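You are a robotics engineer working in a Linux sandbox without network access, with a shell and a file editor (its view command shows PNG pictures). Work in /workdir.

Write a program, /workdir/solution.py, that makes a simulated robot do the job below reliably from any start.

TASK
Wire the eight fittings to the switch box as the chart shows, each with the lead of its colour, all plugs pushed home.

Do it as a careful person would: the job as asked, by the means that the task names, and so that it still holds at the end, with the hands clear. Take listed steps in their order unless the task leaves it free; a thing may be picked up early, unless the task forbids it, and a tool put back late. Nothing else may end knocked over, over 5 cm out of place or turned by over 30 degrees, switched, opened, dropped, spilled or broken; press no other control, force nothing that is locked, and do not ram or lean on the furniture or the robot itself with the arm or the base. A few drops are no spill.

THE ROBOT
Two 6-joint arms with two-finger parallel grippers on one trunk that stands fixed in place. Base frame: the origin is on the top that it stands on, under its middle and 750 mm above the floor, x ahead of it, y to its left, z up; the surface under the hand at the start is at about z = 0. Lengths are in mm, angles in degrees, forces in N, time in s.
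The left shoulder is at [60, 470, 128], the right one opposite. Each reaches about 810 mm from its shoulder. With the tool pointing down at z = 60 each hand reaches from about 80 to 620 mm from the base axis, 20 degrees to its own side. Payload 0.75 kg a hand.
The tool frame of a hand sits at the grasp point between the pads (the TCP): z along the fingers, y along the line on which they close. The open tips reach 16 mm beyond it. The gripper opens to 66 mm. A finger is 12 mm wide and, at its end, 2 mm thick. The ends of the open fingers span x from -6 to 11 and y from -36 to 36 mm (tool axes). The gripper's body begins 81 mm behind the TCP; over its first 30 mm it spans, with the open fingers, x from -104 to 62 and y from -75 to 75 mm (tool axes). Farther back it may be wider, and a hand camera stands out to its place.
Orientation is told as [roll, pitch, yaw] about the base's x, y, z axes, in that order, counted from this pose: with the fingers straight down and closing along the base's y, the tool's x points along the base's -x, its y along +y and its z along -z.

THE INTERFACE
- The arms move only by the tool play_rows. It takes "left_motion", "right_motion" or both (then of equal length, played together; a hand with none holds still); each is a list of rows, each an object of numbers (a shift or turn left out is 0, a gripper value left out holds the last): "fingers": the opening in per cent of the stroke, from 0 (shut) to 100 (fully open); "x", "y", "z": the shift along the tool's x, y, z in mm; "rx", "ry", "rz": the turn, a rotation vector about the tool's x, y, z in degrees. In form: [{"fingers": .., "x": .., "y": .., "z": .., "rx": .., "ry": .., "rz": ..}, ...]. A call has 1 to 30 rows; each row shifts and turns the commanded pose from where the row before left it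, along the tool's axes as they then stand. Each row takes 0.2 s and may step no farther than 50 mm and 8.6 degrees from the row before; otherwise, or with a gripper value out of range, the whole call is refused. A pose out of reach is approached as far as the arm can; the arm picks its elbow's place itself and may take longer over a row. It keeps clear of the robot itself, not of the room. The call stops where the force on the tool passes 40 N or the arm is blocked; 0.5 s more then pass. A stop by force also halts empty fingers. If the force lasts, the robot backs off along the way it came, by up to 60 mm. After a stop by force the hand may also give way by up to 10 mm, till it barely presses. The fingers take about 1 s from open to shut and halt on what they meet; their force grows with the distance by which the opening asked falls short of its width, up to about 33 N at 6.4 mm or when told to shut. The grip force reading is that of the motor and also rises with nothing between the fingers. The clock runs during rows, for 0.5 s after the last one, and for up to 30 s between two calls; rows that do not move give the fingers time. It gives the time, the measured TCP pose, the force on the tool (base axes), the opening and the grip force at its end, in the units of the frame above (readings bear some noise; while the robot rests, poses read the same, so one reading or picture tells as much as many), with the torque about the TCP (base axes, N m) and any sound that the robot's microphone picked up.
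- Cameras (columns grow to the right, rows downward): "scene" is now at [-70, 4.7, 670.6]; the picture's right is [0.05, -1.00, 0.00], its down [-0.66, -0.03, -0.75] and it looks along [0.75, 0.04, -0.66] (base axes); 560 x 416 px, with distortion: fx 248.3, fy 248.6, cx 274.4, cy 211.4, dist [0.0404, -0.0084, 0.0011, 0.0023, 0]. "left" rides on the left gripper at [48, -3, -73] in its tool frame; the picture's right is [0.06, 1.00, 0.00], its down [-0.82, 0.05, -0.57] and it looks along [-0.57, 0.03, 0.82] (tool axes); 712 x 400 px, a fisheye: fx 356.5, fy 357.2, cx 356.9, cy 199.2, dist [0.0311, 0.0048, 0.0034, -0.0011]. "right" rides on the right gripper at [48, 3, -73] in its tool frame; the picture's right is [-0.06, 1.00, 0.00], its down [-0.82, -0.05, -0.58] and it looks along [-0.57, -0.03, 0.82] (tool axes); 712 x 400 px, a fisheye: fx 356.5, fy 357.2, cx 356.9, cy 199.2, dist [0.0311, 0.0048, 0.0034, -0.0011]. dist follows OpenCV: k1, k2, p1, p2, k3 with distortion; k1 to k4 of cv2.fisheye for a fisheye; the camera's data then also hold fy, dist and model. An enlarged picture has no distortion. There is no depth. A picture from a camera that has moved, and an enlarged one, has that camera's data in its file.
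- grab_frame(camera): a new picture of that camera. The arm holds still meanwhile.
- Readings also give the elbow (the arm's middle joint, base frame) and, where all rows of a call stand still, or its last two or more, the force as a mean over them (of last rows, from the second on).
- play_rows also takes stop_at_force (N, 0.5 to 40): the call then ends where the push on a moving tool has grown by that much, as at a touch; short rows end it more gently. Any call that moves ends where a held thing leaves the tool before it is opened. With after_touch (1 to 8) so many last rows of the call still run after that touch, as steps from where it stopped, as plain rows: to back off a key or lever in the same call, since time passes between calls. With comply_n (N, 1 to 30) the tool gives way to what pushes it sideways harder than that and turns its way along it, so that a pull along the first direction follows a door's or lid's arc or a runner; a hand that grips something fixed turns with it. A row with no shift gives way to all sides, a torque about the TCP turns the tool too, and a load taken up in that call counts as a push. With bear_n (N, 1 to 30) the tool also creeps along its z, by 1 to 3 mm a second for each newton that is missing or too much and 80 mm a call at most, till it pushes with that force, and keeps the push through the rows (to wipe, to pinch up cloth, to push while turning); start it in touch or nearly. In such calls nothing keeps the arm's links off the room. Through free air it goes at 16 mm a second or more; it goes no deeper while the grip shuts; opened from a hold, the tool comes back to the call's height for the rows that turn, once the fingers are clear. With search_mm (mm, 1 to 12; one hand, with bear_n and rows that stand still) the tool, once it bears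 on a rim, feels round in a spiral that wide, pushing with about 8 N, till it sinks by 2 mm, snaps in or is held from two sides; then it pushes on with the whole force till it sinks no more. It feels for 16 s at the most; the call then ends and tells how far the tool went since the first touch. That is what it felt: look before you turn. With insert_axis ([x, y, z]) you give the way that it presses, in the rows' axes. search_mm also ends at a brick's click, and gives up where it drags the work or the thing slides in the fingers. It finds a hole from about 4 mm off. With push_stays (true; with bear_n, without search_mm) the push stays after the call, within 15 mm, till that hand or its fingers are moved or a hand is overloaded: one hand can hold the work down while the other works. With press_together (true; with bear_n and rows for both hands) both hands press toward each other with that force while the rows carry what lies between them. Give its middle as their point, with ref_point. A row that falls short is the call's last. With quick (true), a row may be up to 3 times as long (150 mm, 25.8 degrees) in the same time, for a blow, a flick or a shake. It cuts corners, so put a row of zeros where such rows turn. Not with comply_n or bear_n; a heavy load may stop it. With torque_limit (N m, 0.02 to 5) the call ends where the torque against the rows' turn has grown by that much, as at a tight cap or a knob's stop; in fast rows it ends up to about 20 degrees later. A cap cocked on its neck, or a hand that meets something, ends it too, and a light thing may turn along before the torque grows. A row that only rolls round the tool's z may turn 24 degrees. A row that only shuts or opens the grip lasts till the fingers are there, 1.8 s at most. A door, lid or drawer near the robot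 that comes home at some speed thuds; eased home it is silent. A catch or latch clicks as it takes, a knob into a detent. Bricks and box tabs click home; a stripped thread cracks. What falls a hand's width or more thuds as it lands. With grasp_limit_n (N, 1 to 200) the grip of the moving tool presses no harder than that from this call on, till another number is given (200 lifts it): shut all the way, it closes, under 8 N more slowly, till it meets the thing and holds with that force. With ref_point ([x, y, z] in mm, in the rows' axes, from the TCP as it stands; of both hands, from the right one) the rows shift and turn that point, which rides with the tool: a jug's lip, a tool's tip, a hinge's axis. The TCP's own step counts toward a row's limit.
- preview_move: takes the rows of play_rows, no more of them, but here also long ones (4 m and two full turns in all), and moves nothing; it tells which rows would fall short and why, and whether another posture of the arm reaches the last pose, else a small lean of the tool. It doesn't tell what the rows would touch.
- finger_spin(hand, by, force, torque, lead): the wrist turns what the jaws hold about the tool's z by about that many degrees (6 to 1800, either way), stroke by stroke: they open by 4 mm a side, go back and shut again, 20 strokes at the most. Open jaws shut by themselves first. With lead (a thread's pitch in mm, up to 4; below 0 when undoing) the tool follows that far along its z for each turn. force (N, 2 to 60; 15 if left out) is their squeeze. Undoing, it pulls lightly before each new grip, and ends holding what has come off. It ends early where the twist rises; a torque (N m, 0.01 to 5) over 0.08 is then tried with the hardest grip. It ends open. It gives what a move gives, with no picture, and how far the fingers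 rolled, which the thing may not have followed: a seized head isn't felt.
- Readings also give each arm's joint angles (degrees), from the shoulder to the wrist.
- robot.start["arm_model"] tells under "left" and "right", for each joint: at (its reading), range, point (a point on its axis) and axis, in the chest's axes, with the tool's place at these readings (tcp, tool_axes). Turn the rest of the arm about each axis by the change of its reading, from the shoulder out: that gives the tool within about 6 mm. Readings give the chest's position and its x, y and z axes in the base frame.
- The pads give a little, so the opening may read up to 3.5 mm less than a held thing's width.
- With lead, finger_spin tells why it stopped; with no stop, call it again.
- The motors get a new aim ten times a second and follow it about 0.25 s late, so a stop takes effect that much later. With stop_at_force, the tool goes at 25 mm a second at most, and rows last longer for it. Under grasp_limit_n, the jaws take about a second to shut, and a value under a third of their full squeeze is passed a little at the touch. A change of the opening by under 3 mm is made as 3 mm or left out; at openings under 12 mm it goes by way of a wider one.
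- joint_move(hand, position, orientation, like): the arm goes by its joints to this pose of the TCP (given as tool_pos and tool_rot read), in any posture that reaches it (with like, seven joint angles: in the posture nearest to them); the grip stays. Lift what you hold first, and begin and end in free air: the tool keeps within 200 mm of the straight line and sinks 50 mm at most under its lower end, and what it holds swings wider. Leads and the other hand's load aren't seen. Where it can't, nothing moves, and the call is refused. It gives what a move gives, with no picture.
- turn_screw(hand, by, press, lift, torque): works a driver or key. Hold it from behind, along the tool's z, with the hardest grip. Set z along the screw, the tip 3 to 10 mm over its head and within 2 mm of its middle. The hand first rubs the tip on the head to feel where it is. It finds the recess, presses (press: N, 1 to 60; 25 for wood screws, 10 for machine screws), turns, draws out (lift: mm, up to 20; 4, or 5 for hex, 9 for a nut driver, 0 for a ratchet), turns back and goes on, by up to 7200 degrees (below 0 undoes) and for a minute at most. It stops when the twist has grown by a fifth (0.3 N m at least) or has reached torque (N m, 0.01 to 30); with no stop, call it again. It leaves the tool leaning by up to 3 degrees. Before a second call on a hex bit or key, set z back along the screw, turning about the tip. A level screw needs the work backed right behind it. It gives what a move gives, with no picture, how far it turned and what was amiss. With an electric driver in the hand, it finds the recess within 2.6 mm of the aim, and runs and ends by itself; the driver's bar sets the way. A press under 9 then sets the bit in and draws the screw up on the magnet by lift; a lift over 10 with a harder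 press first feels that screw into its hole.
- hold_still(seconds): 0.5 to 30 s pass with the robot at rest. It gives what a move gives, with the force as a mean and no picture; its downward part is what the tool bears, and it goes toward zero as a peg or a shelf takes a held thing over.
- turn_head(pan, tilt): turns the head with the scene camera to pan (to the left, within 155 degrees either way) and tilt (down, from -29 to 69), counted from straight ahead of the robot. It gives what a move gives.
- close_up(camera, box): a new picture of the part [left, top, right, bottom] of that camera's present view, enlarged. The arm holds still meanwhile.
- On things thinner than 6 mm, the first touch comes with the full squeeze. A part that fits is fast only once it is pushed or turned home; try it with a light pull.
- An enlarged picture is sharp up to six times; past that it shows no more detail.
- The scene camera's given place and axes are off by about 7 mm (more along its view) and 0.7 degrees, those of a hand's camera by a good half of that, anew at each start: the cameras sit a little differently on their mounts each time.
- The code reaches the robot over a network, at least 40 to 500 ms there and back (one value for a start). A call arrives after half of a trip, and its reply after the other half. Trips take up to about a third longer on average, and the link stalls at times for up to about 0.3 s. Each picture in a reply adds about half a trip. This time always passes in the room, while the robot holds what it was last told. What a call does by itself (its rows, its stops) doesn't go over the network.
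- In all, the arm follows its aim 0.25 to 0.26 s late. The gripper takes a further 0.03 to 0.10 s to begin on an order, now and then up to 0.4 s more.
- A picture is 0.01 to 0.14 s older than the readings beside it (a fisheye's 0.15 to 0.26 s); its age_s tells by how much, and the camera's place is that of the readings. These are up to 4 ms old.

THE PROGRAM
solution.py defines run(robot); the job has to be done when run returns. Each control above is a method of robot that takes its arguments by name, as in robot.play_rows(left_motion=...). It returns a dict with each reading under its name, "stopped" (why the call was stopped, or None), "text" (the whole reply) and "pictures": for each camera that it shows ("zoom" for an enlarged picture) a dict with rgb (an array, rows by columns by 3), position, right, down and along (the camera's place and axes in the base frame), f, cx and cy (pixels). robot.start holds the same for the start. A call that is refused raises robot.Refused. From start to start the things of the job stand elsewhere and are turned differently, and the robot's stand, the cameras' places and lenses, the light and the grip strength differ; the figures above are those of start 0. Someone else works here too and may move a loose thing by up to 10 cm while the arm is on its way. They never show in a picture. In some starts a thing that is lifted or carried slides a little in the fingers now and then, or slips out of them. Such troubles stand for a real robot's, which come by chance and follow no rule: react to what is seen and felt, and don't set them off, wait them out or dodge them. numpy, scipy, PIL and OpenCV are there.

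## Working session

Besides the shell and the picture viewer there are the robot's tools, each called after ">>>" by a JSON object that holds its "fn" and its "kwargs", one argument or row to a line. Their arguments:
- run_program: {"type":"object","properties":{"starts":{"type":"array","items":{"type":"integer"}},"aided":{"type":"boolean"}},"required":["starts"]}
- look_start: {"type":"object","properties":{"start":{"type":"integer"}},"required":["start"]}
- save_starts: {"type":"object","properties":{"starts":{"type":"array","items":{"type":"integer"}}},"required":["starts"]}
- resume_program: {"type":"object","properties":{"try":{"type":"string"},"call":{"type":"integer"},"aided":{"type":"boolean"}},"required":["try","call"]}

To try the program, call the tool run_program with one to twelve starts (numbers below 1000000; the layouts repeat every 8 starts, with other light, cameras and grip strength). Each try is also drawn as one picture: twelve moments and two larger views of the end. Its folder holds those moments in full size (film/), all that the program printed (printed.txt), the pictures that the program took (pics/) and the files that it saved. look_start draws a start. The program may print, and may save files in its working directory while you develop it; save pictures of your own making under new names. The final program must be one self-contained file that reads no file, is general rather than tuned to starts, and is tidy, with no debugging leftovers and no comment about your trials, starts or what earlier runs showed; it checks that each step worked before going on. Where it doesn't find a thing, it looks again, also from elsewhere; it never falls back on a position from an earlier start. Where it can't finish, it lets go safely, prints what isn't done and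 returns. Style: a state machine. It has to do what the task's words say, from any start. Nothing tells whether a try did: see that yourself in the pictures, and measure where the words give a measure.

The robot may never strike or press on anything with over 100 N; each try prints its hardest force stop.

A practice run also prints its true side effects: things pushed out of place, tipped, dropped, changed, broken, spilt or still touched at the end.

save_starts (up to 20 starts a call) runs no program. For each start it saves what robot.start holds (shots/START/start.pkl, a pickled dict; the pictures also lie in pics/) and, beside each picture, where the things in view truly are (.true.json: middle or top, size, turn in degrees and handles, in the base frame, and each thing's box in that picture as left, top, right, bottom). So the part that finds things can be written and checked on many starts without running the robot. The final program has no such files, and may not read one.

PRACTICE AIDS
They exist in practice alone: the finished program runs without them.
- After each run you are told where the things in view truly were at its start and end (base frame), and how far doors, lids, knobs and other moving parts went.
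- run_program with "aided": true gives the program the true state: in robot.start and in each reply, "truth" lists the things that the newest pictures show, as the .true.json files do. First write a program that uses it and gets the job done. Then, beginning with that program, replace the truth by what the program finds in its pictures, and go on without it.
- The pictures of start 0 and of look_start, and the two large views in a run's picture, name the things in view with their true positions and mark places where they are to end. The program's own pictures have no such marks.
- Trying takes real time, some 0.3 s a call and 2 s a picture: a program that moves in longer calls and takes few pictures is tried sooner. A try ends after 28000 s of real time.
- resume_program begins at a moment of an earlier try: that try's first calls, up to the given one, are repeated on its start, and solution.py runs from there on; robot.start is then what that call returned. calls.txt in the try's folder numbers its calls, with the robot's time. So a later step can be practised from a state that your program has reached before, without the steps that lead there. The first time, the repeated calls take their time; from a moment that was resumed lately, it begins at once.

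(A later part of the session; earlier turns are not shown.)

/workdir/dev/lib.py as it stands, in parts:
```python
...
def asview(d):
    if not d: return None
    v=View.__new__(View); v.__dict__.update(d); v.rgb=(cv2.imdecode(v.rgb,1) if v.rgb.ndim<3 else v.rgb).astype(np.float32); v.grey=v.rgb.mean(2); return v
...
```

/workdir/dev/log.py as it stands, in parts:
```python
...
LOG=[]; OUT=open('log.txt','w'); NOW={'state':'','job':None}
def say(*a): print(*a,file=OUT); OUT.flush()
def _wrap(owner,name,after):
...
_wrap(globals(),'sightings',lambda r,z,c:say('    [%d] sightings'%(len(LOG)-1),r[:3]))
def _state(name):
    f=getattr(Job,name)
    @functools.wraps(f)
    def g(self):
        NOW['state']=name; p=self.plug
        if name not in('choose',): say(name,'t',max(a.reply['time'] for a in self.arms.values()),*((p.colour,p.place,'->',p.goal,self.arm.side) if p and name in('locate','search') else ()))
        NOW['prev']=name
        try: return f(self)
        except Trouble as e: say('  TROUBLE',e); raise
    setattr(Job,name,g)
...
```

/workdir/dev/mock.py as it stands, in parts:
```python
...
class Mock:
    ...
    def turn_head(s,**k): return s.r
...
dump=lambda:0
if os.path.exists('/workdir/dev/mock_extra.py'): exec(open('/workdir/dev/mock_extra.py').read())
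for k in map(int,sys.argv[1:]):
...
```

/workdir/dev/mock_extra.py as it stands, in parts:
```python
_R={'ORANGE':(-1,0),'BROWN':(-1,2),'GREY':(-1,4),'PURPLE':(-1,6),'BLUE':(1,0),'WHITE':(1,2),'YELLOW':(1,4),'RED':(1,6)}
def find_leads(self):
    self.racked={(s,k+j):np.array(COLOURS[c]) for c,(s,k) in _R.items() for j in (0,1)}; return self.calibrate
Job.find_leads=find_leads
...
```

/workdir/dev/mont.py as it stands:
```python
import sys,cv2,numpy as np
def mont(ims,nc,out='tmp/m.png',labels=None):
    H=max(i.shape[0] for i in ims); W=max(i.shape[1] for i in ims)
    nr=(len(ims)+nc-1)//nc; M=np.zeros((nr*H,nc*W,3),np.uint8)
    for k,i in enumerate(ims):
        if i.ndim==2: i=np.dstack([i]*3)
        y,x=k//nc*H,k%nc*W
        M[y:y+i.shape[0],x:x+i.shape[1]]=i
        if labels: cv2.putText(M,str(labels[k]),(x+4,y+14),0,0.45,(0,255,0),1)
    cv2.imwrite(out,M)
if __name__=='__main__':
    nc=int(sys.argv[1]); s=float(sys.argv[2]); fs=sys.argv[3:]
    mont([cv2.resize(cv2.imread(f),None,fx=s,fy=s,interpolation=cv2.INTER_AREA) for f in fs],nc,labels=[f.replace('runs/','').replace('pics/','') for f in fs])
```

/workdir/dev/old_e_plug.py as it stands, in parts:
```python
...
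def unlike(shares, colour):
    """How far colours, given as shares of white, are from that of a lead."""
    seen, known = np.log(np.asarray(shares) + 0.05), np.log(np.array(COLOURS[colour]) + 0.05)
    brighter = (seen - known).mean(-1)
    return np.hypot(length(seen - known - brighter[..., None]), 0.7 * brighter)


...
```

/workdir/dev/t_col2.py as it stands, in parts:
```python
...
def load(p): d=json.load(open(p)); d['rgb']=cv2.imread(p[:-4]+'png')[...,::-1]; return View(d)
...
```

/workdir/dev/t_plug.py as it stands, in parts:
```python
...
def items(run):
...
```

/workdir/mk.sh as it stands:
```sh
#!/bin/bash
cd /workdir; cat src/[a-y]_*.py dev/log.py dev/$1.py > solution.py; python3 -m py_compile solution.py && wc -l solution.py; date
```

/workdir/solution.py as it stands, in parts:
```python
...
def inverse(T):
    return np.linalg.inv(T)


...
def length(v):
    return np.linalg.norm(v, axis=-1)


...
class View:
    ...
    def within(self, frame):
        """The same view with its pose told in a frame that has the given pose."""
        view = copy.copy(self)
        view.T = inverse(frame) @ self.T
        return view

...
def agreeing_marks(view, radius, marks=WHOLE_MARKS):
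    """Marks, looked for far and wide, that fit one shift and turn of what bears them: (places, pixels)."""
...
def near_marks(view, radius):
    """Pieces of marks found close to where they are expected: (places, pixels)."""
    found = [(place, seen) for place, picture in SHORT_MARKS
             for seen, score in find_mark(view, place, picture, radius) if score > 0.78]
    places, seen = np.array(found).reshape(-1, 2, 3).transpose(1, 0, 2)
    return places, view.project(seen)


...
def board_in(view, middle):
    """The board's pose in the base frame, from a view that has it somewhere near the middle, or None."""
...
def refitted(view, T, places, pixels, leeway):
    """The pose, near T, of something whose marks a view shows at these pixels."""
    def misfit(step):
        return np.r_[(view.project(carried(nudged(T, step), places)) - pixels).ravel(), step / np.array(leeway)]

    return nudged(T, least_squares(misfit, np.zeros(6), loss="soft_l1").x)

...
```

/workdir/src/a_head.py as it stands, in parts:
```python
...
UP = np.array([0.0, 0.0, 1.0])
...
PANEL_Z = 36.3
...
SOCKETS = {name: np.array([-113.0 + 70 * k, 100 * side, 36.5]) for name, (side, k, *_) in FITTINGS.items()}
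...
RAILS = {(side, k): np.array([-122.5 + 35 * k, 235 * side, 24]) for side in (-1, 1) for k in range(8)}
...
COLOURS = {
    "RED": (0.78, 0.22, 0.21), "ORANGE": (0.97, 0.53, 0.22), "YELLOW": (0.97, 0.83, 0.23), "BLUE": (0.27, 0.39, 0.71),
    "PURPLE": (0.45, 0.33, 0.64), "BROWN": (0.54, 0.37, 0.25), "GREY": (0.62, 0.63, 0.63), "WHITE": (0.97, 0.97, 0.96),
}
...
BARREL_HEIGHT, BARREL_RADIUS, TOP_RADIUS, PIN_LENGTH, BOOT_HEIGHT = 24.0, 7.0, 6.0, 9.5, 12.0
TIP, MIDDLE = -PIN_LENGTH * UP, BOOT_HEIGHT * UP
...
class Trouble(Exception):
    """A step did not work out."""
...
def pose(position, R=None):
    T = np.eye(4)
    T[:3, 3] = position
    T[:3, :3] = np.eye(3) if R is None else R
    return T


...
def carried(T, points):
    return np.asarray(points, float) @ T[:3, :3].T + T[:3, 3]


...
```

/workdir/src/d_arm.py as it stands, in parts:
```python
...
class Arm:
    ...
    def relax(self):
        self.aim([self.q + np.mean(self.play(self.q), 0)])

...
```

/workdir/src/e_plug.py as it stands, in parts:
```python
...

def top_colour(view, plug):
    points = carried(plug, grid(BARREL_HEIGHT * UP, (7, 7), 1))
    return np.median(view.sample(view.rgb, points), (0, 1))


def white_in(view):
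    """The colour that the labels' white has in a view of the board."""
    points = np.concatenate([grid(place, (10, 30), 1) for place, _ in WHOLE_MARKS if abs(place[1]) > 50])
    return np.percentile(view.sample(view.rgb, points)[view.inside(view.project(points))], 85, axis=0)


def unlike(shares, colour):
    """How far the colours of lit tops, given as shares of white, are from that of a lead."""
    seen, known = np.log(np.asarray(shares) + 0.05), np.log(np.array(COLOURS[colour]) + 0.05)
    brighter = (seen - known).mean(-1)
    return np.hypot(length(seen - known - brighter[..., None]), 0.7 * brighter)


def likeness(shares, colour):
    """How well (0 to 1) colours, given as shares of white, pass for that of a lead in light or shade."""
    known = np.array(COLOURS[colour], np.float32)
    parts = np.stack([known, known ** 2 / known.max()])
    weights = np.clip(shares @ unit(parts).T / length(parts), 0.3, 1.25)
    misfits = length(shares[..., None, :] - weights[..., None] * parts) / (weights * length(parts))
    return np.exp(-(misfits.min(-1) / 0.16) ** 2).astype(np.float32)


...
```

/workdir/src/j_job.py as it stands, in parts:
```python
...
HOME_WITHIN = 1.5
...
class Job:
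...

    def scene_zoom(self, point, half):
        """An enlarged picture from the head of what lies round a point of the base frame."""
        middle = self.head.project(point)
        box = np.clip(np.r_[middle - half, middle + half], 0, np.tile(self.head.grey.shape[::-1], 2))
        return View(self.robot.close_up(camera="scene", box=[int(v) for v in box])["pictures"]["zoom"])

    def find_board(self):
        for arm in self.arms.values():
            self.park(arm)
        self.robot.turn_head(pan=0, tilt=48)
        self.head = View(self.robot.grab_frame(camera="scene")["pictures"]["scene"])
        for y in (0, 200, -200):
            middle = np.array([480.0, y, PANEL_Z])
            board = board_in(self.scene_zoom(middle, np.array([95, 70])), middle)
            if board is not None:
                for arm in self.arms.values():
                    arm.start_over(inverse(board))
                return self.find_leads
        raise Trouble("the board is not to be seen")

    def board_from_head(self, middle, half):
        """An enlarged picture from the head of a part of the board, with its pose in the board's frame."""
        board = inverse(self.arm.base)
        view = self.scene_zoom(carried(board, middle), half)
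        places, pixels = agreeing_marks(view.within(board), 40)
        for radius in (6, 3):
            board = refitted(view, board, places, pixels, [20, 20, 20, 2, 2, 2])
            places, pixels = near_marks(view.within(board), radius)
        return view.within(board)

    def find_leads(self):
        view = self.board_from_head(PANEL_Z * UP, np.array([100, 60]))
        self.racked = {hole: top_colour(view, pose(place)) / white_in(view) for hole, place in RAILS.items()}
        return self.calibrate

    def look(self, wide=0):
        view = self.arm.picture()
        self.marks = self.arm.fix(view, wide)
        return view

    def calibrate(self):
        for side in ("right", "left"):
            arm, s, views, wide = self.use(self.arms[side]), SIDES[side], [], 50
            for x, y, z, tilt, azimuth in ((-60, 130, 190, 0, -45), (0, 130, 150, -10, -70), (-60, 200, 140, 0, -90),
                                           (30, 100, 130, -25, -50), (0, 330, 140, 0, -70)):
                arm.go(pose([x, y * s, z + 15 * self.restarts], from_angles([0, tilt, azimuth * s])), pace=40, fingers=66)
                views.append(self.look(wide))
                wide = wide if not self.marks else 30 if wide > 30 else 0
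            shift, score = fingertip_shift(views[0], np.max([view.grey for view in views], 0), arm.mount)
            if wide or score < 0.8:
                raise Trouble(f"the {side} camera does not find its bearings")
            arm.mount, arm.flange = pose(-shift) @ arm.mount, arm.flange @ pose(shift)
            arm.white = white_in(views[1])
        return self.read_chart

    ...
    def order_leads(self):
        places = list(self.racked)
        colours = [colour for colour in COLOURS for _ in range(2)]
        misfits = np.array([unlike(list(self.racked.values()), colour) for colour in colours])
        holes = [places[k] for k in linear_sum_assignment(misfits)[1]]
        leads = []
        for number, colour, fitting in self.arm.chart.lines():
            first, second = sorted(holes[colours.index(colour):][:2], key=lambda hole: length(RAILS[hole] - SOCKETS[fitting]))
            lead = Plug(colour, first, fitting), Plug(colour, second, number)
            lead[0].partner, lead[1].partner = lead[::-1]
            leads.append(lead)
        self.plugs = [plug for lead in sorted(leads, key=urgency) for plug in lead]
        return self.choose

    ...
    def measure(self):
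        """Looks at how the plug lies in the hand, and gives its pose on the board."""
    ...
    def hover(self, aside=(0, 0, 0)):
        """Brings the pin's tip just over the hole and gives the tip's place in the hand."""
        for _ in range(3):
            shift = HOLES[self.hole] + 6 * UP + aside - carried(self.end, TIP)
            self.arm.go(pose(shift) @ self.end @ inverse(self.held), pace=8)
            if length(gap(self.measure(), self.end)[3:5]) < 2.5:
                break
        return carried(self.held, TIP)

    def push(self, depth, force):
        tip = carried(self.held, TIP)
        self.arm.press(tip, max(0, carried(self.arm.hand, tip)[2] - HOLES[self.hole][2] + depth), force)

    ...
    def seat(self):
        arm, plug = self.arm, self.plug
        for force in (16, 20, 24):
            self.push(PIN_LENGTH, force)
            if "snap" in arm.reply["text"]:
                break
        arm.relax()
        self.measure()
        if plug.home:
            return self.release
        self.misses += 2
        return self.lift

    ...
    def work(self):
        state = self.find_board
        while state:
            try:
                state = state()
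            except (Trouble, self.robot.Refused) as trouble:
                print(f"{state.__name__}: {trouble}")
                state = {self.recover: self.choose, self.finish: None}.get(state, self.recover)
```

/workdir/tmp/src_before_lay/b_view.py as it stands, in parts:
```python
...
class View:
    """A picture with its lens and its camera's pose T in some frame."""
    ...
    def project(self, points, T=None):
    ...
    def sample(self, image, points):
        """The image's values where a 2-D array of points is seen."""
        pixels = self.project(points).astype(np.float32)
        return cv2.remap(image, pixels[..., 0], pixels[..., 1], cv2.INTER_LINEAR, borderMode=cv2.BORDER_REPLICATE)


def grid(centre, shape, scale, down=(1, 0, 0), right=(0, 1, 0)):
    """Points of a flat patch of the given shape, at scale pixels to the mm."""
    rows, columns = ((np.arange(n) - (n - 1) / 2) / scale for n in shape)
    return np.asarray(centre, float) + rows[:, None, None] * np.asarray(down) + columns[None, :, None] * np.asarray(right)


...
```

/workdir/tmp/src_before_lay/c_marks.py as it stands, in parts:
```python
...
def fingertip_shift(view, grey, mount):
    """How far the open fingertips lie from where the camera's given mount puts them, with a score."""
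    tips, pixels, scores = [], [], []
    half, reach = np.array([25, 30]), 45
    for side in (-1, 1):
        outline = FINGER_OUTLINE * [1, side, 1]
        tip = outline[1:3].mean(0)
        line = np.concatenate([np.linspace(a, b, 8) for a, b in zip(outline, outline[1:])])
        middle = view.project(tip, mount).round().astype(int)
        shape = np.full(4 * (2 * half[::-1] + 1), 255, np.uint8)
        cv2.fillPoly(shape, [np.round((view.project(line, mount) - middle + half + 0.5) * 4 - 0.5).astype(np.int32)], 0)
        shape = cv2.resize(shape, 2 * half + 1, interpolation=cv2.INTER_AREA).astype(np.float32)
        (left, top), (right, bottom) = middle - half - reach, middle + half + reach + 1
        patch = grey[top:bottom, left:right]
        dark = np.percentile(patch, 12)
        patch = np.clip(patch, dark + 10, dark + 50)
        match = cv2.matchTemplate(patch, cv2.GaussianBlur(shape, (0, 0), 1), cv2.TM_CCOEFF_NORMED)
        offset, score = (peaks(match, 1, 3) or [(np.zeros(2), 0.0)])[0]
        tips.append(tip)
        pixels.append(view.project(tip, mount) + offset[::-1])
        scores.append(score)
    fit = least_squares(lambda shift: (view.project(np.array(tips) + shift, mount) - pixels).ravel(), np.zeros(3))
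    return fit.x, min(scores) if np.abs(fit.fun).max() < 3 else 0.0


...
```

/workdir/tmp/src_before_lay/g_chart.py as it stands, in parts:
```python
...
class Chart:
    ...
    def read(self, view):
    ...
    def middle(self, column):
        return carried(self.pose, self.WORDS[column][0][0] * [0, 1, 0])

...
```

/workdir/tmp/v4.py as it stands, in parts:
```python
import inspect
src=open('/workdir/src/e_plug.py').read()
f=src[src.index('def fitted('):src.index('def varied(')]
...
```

```bash
cd /workdir; python3 - <<'EOF'
p='src/e_plug.py'; s=open(p).read()
a=s.index("def top_colour("); b=s.index("def white_in(")
s=s[:a]+s[b:]
s=s.replace('''    """How far the colours of lit tops, given as shares of white, are from that of a lead."""''','''    """How far colours, given as shares of white, are from that of a lead."""''')
s=s.replace('''def likeness(shares, colour):''','''def racked_leads(view):
    """The two holes of the rails that each lead stands in, by its colour, and the worst misfit of a colour."""
    seen = []
    for place in RAILS.values():
        faces = grid(place + BARREL_HEIGHT * UP, (7, 7), 1), grid(place + MIDDLE - [BARREL_RADIUS, 0, 0], (9, 5), 1, UP)
        seen.append(sum(np.median(view.sample(view.rgb, face), (0, 1)) for face in faces))
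    shares = seen / np.mean(seen, 0) * np.mean(list(COLOURS.values()), 0)
    misfits = np.repeat([unlike(shares, colour) for colour in COLOURS], 2, 0)
    ends, holes = linear_sum_assignment(misfits ** 2)
    pairs = [[list(RAILS)[k] for k in pair] for pair in holes.reshape(-1, 2)]
    return dict(zip(COLOURS, pairs)), misfits[ends, holes].max()


def likeness(shares, colour):''')
open(p,'w').write(s)

p='src/j_job.py'; s=open(p).read()
s=s.replace('''        view = self.board_from_head(PANEL_Z * UP, np.array([100, 60]))
        self.racked = {hole: top_colour(view, pose(place)) / white_in(view) for hole, place in RAILS.items()}
        return self.calibrate
''','''        self.racked, misfit = racked_leads(self.board_from_head(PANEL_Z * UP, np.array([100, 60])))
        if misfit > 0.4:
            raise Trouble("the leads are not all to be seen in the rails")
        return self.calibrate
''')
s=s.replace('''        places = list(self.racked)
        colours = [colour for colour in COLOURS for _ in range(2)]
        misfits = np.array([unlike(list(self.racked.values()), colour) for colour in colours])
        holes = [places[k] for k in linear_sum_assignment(misfits)[1]]
''','')
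s=s.replace("sorted(holes[colours.index(colour):][:2], key","sorted(self.racked[colour], key")
s=s.replace("self.robot.turn_head(pan=0, tilt=48)","self.robot.turn_head(pan=(0, 10, -10)[self.restarts], tilt=48)")
s=s.replace('''            shift, score = fingertip_shift(views[0], np.max([view.grey for view in views], 0), arm.mount)
            if wide or score < 0.8:
                raise Trouble(f"the {side} camera does not find its bearings")
            arm.mount, arm.flange = pose(-shift) @ arm.mount, arm.flange @ pose(shift)
''','''            for _ in range(3):
                shift, score = fingertip_shift(views[0], np.max([view.grey for view in views], 0), arm.mount)
                arm.mount, arm.flange = pose(-shift) @ arm.mount, arm.flange @ pose(shift)
            if wide or score < 0.85:
                raise Trouble(f"the {side} camera does not find its bearings")
''')
s=s.replace('''        for force in (16, 20, 24):
            self.push(PIN_LENGTH, force)
            if "snap" in arm.reply["text"]:
                break
        arm.relax()
        self.measure()
        if plug.home:
            return self.release
''','''        for force in (16, 20, 24):
            self.push(PIN_LENGTH, force)
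            snapped = "snap" in arm.reply["text"]
            if snapped:
                break
        arm.relax()
        self.measure()
        if plug.home and (snapped or plug.pose[2, 3] < SOCKETS[self.hole][2] + HOME_WITHIN / 3):
            return self.release
''')
s=s.replace("except (Trouble, self.robot.Refused) as trouble:","except (Trouble, self.robot.Refused, ValueError, IndexError, cv2.error) as trouble:")
open(p,'w').write(s)

p='src/c_marks.py'; s=open(p).read()
s=s.replace("half, reach = np.array([25, 30]), 45","half, reach = np.array([25, 30]), 60")
s=s.replace('''        (left, top), (right, bottom) = middle - half - reach, middle + half + reach + 1
        patch = grey[top:bottom, left:right]
        dark = np.percentile(patch, 12)
''','''        patch = cv2.getRectSubPix(grey, 2 * (half + reach) + 1, middle.astype(float))
        dark = np.percentile(patch, 6)
''')
open(p,'w').write(s)

p='dev/log.py'; s=open(p).read()
s=s.replace("def say(*a)","def top_colour(view, plug): return np.median(view.sample(view.rgb, carried(plug, grid(BARREL_HEIGHT * UP, (7, 7), 1))), (0, 1))\ndef say(*a)")
s=s.replace("def _state(name):","_wrap(globals(),'racked_leads',lambda r,v:say('    racked %.2f'%r[1]))\n_wrap(globals(),'fingertip_shift',lambda r,*v:say('    tips %.2f'%r[1],r[0]))\ndef _state(name):")
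open(p,'w').write(s)
p='dev/mock_extra.py'; s=open(p).read()
s=s.replace("self.racked={(s,k+j):np.array(COLOURS[c]) for c,(s,k) in _R.items() for j in (0,1)}","self.racked={c:[(s,k+j) for j in (0,1)] for c,(s,k) in _R.items()}")
open(p,'w').write(s)
EOF
cat > dev/t_tip.py <<'EOF'
exec(open('/workdir/dev/lib.py').read())
for r in sorted(glob.glob('/workdir/runs/02[56]_start*')):
    out=[]
    for k in (0,5):
        E=[pickle.load(open(f'{r}/it/{i}.pkl','rb')) for i in range(k,k+5)]
        V=[asview(e[3]) for e in E]; m=E[0][2]; tot=0; S=[]
        for _ in range(3): s,sc=fingertip_shift(V[0],np.max([v.grey for v in V],0),m); m=pose(-s)@m; tot=tot+s; S.append('%.2f'%sc)
        out+=[tot,*S]
    print(r[-12:],*out)
D=pickle.load(open('/workdir/tmp/heads.pkl','rb')); R=[]
for r,d in D.items():
    view=View.__new__(View); view.__dict__.update(d); R.append(racked_leads(view))
print(max(r[1] for r in R),{str({c:sorted(h) for c,h in r[0].items()}) for r in R})
EOF
python3 dev/t_tip.py
```

```text
/025_start56 [ 2.44  2.35 -5.09] 0.99 0.99 0.99 [-4.15 -1.09 -2.56] 0.98 0.99 0.99
/025_start57 [-1.65  1.57 -2.11] 0.98 0.99 0.99 [-1.25  2.24  6.55] 0.97 0.98 0.98
/025_start58 [-5.86  0.73  7.68] 0.97 0.99 0.99 [ 3.53 -4.48 -4.29] 0.99 0.98 0.98
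/025_start59 [ 3.37 -0.24 -8.13] 0.99 0.98 0.98 [-1.6  -2.83  4.04] 0.98 0.98 0.98
/025_start60 [-3.39  1.61 -1.63] 0.98 0.99 0.99 [-4.45 -3.75  6.78] 0.98 0.99 0.99
/025_start61 [-1.3  -2.18 -3.19] 0.98 0.99 0.98 [ 2.49  5.27 -1.94] 0.99 0.98 0.98
/025_start62 [-5.4   1.18  2.63] 0.97 0.99 0.99 [-3.15  1.13  4.57] 0.97 0.98 0.98
/025_start63 [ 4.    1.24 -8.55] 0.99 0.98 0.98 [ 1.72 -0.3  -5.62] 0.99 0.98 0.99
026_start100 [-0.4  -2.19 -0.62] 0.98 0.98 0.98 [ 1.78 -1.75 -2.5 ] 0.99 0.98 0.98
026_start101 [-0.11  3.16 -4.98] 0.99 0.99 0.99 [ 2.91  2.88 -2.11] 0.99 0.98 0.98
026_start102 [ 3.59 -1.84 -7.36] 0.99 0.98 0.98 [-2.37  0.43  5.97] 0.97 0.99 0.99
026_start103 [-1.42  0.19 -0.63] 0.98 0.98 0.98 [ 0.72 -1.01 -2.26] 0.99 0.98 0.98
026_start104 [  0.4   -6.53 -13.04] 0.98 0.98 0.98 [  0.39  -6.56 -12.98] 0.98 0.98 0.98
026_start106 [ 5.33  1.47 -7.47] 0.99 0.98 0.98 [-1.78 -0.63  2.47] 0.98 0.99 0.98
026_start112 [ 4.69 -3.14 -9.05] 0.99 0.98 0.98 [-4.86 -0.1   1.34] 0.97 0.99 0.99
/026_start56 [ 2.45  2.34 -5.09] 0.99 0.99 0.99 [-4.14 -1.07 -2.62] 0.98 0.99 0.99
/026_start96 [ 4.94 -3.53  0.96] 0.99 0.97 0.97 [-4.18 -0.15 -8.57] 0.98 0.99 0.99
/026_start97 [-7.55 -3.73  0.68] 0.97 0.98 0.98 [-1.58 -3.25 -2.42] 0.98 0.98 0.98
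/026_start98 [-3.25  2.92 -7.34] 0.98 0.99 0.99 [ 5.76 -0.24 -2.65] 0.98 0.97 0.97
/026_start99 [ 2.01  1.5  -2.21] 0.99 0.98 0.98 [-1.57  0.46  2.97] 0.98 0.98 0.98
0.2529177464220742 {"{'RED': [(1, 6), (1, 7)], 'ORANGE': [(-1, 0), (-1, 1)], 'YELLOW': [(1, 4), (1, 5)], 'BLUE': [(1, 0), (1, 1)], 'PURPLE': [(-1, 6), (-1, 7)], 'BROWN': [(-1, 2), (-1, 3)], 'GREY': [(-1, 4), (-1, 5)], 'WHITE': [(1, 2), (1, 3)]}"}
```

```bash
cd /workdir; python3 - <<'EOF'
exec(open('/workdir/dev/lib.py').read())
import json
for cam in ('scene','left'):
    F=[json.load(open(p)) for p in glob.glob(f'/workdir/shots/*/pics/000_{cam}.json')+glob.glob(f'/workdir/runs/026*/pics/000_{cam}.json')]
    print(cam,np.percentile([d['f'] for d in F],[0,5,50,95,100]),np.percentile([d['position'] for d in F],[0,100],axis=0))
D=pickle.load(open('/workdir/tmp/heads.pkl','rb')); R=[]
for r,d in D.items():
    view=View.__new__(View); view.__dict__.update(d); px=view.project(np.array(list(RAILS.values()))+24*UP)
    print(r,view.grey.shape,px.min(0).round(),px.max(0).round(),'%.2f'%racked_leads(view)[1])
EOF
```

```text
scene [207.6  212.74 243.35 286.41 293.9 ] [[-88.3 -10.  641.7]
 [-66.1  20.6 680.7]]
left [356.5 356.5 356.5 356.5 356.5] [[226.5  87.1 279. ]
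 [337.4 741.6 360.8]]
/023_start11 (414, 560) [ 61. 129.] [499. 292.] 0.13
/023_start12 (414, 560) [ 43. 125.] [514. 296.] 0.15
/023_start17 (414, 560) [ 54. 129.] [500. 289.] 0.16
/023_start24 (414, 560) [ 20. 121.] [518. 297.] 0.16
s/024_start1 (414, 560) [ 88. 140.] [469. 277.] 0.07
s/024_start2 (414, 560) [ 63. 124.] [497. 299.] 0.08
s/024_start3 (414, 560) [ 68. 132.] [487. 287.] 0.14
s/024_start5 (414, 560) [ 75. 133.] [482. 283.] 0.12
/025_start56 (414, 560) [ 30. 125.] [514. 294.] 0.10
/025_start57 (414, 560) [ 64. 133.] [495. 290.] 0.15
/025_start58 (414, 560) [ 23. 113.] [534. 312.] 0.21
/025_start59 (414, 560) [ 66. 130.] [494. 291.] 0.15
/025_start60 (414, 560) [ 57. 128.] [502. 290.] 0.14
/025_start61 (414, 560) [ 73. 135.] [487. 285.] 0.13
/025_start62 (414, 560) [ 41. 123.] [523. 297.] 0.13
/025_start63 (414, 560) [ 65. 132.] [489. 287.] 0.14
026_start100 (414, 560) [ 69. 132.] [483. 286.] 0.05
026_start101 (414, 560) [ 63. 129.] [492. 289.] 0.18
026_start102 (414, 560) [ 90. 138.] [473. 281.] 0.18
026_start103 (414, 560) [ 44. 124.] [511. 298.] 0.25
026_start104 (414, 560) [ 40. 126.] [505. 290.] 0.13
026_start106 (414, 560) [ 81. 135.] [477. 288.] 0.11
026_start112 (414, 560) [ 79. 142.] [463. 278.] 0.07
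/026_start56 (414, 560) [ 30. 125.] [514. 294.] 0.09
/026_start96 (414, 560) [ 16. 120.] [524. 301.] 0.16
/026_start97 (414, 560) [ 55. 128.] [497. 290.] 0.11
/026_start98 (414, 560) [ 32. 115.] [526. 306.] 0.11
/026_start99 (414, 560) [ 60. 130.] [497. 286.] 0.08
```

```bash
cd /workdir; python3 - <<'EOF'
p='src/j_job.py'; s=open(p).read()
s=s.replace('''    def scene_zoom(self, point, half):
        """An enlarged picture from the head of what lies round a point of the base frame."""
        middle = self.head.project(point)
''','''    def scene_zoom(self, point):
        """An enlarged picture from the head of what lies round a point of the base frame."""
        middle, half = self.head.project(point), self.head.f * [335, 230] / length(point - self.head.T[:3, 3])
''')
s=s.replace("board_in(self.scene_zoom(middle, np.array([95, 70])), middle)","board_in(self.scene_zoom(middle), middle)")
a=s.index("    def board_from_head("); b=s.index("    def look(self")
s=s[:a]+'''    def find_leads(self):
        board = inverse(self.arm.base)
        view = self.scene_zoom(carried(board, PANEL_Z * UP))
        places, pixels = agreeing_marks(view.within(board), 40)
        for radius in (6, 3):
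            board = refitted(view, board, places, pixels, [20, 20, 20, 2, 2, 2])
            places, pixels = near_marks(view.within(board), radius)
        self.racked, misfit = racked_leads(view.within(board))
        if misfit > 0.5:
            raise Trouble("the leads are not all to be seen in the rails")
        return self.calibrate

'''+s[b:]
open(p,'w').write(s)
EOF
./mk.sh x6; CY=19 python3 dev/mock.py 4; CY=49 python3 dev/mock.py 0;  python3 dev/brief.py tmp | tail -3 | cut -c1-150; cp solution.py dev/sol_027.py
```

```text
1739 solution.py
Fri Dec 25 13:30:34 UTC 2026
start 4
  time 653.6 low {}
start 0
  time 706.6 low {}
597.8 PURPLE (-1, 6)  SOUNDER R #125 1.00 z24 l0 b-90 c4.5 t-35 e-82/-66 k0.8 P0 z41.5 P0 z36.5 z36.5
629.0 PURPLE (-1, 7)  1 R #132 1.00 z24 l0 b-165 c2.9 t-30 e-91 k0.8 P0 z41.5 P0 z36.5 z36.5
inspect 36.5 36.5 36.5 36.5 36.5 36.5 36.5 36.5 36.5 36.5 36.5 36.5 36.5 36.5 36.5 36.5 end 702.2
```

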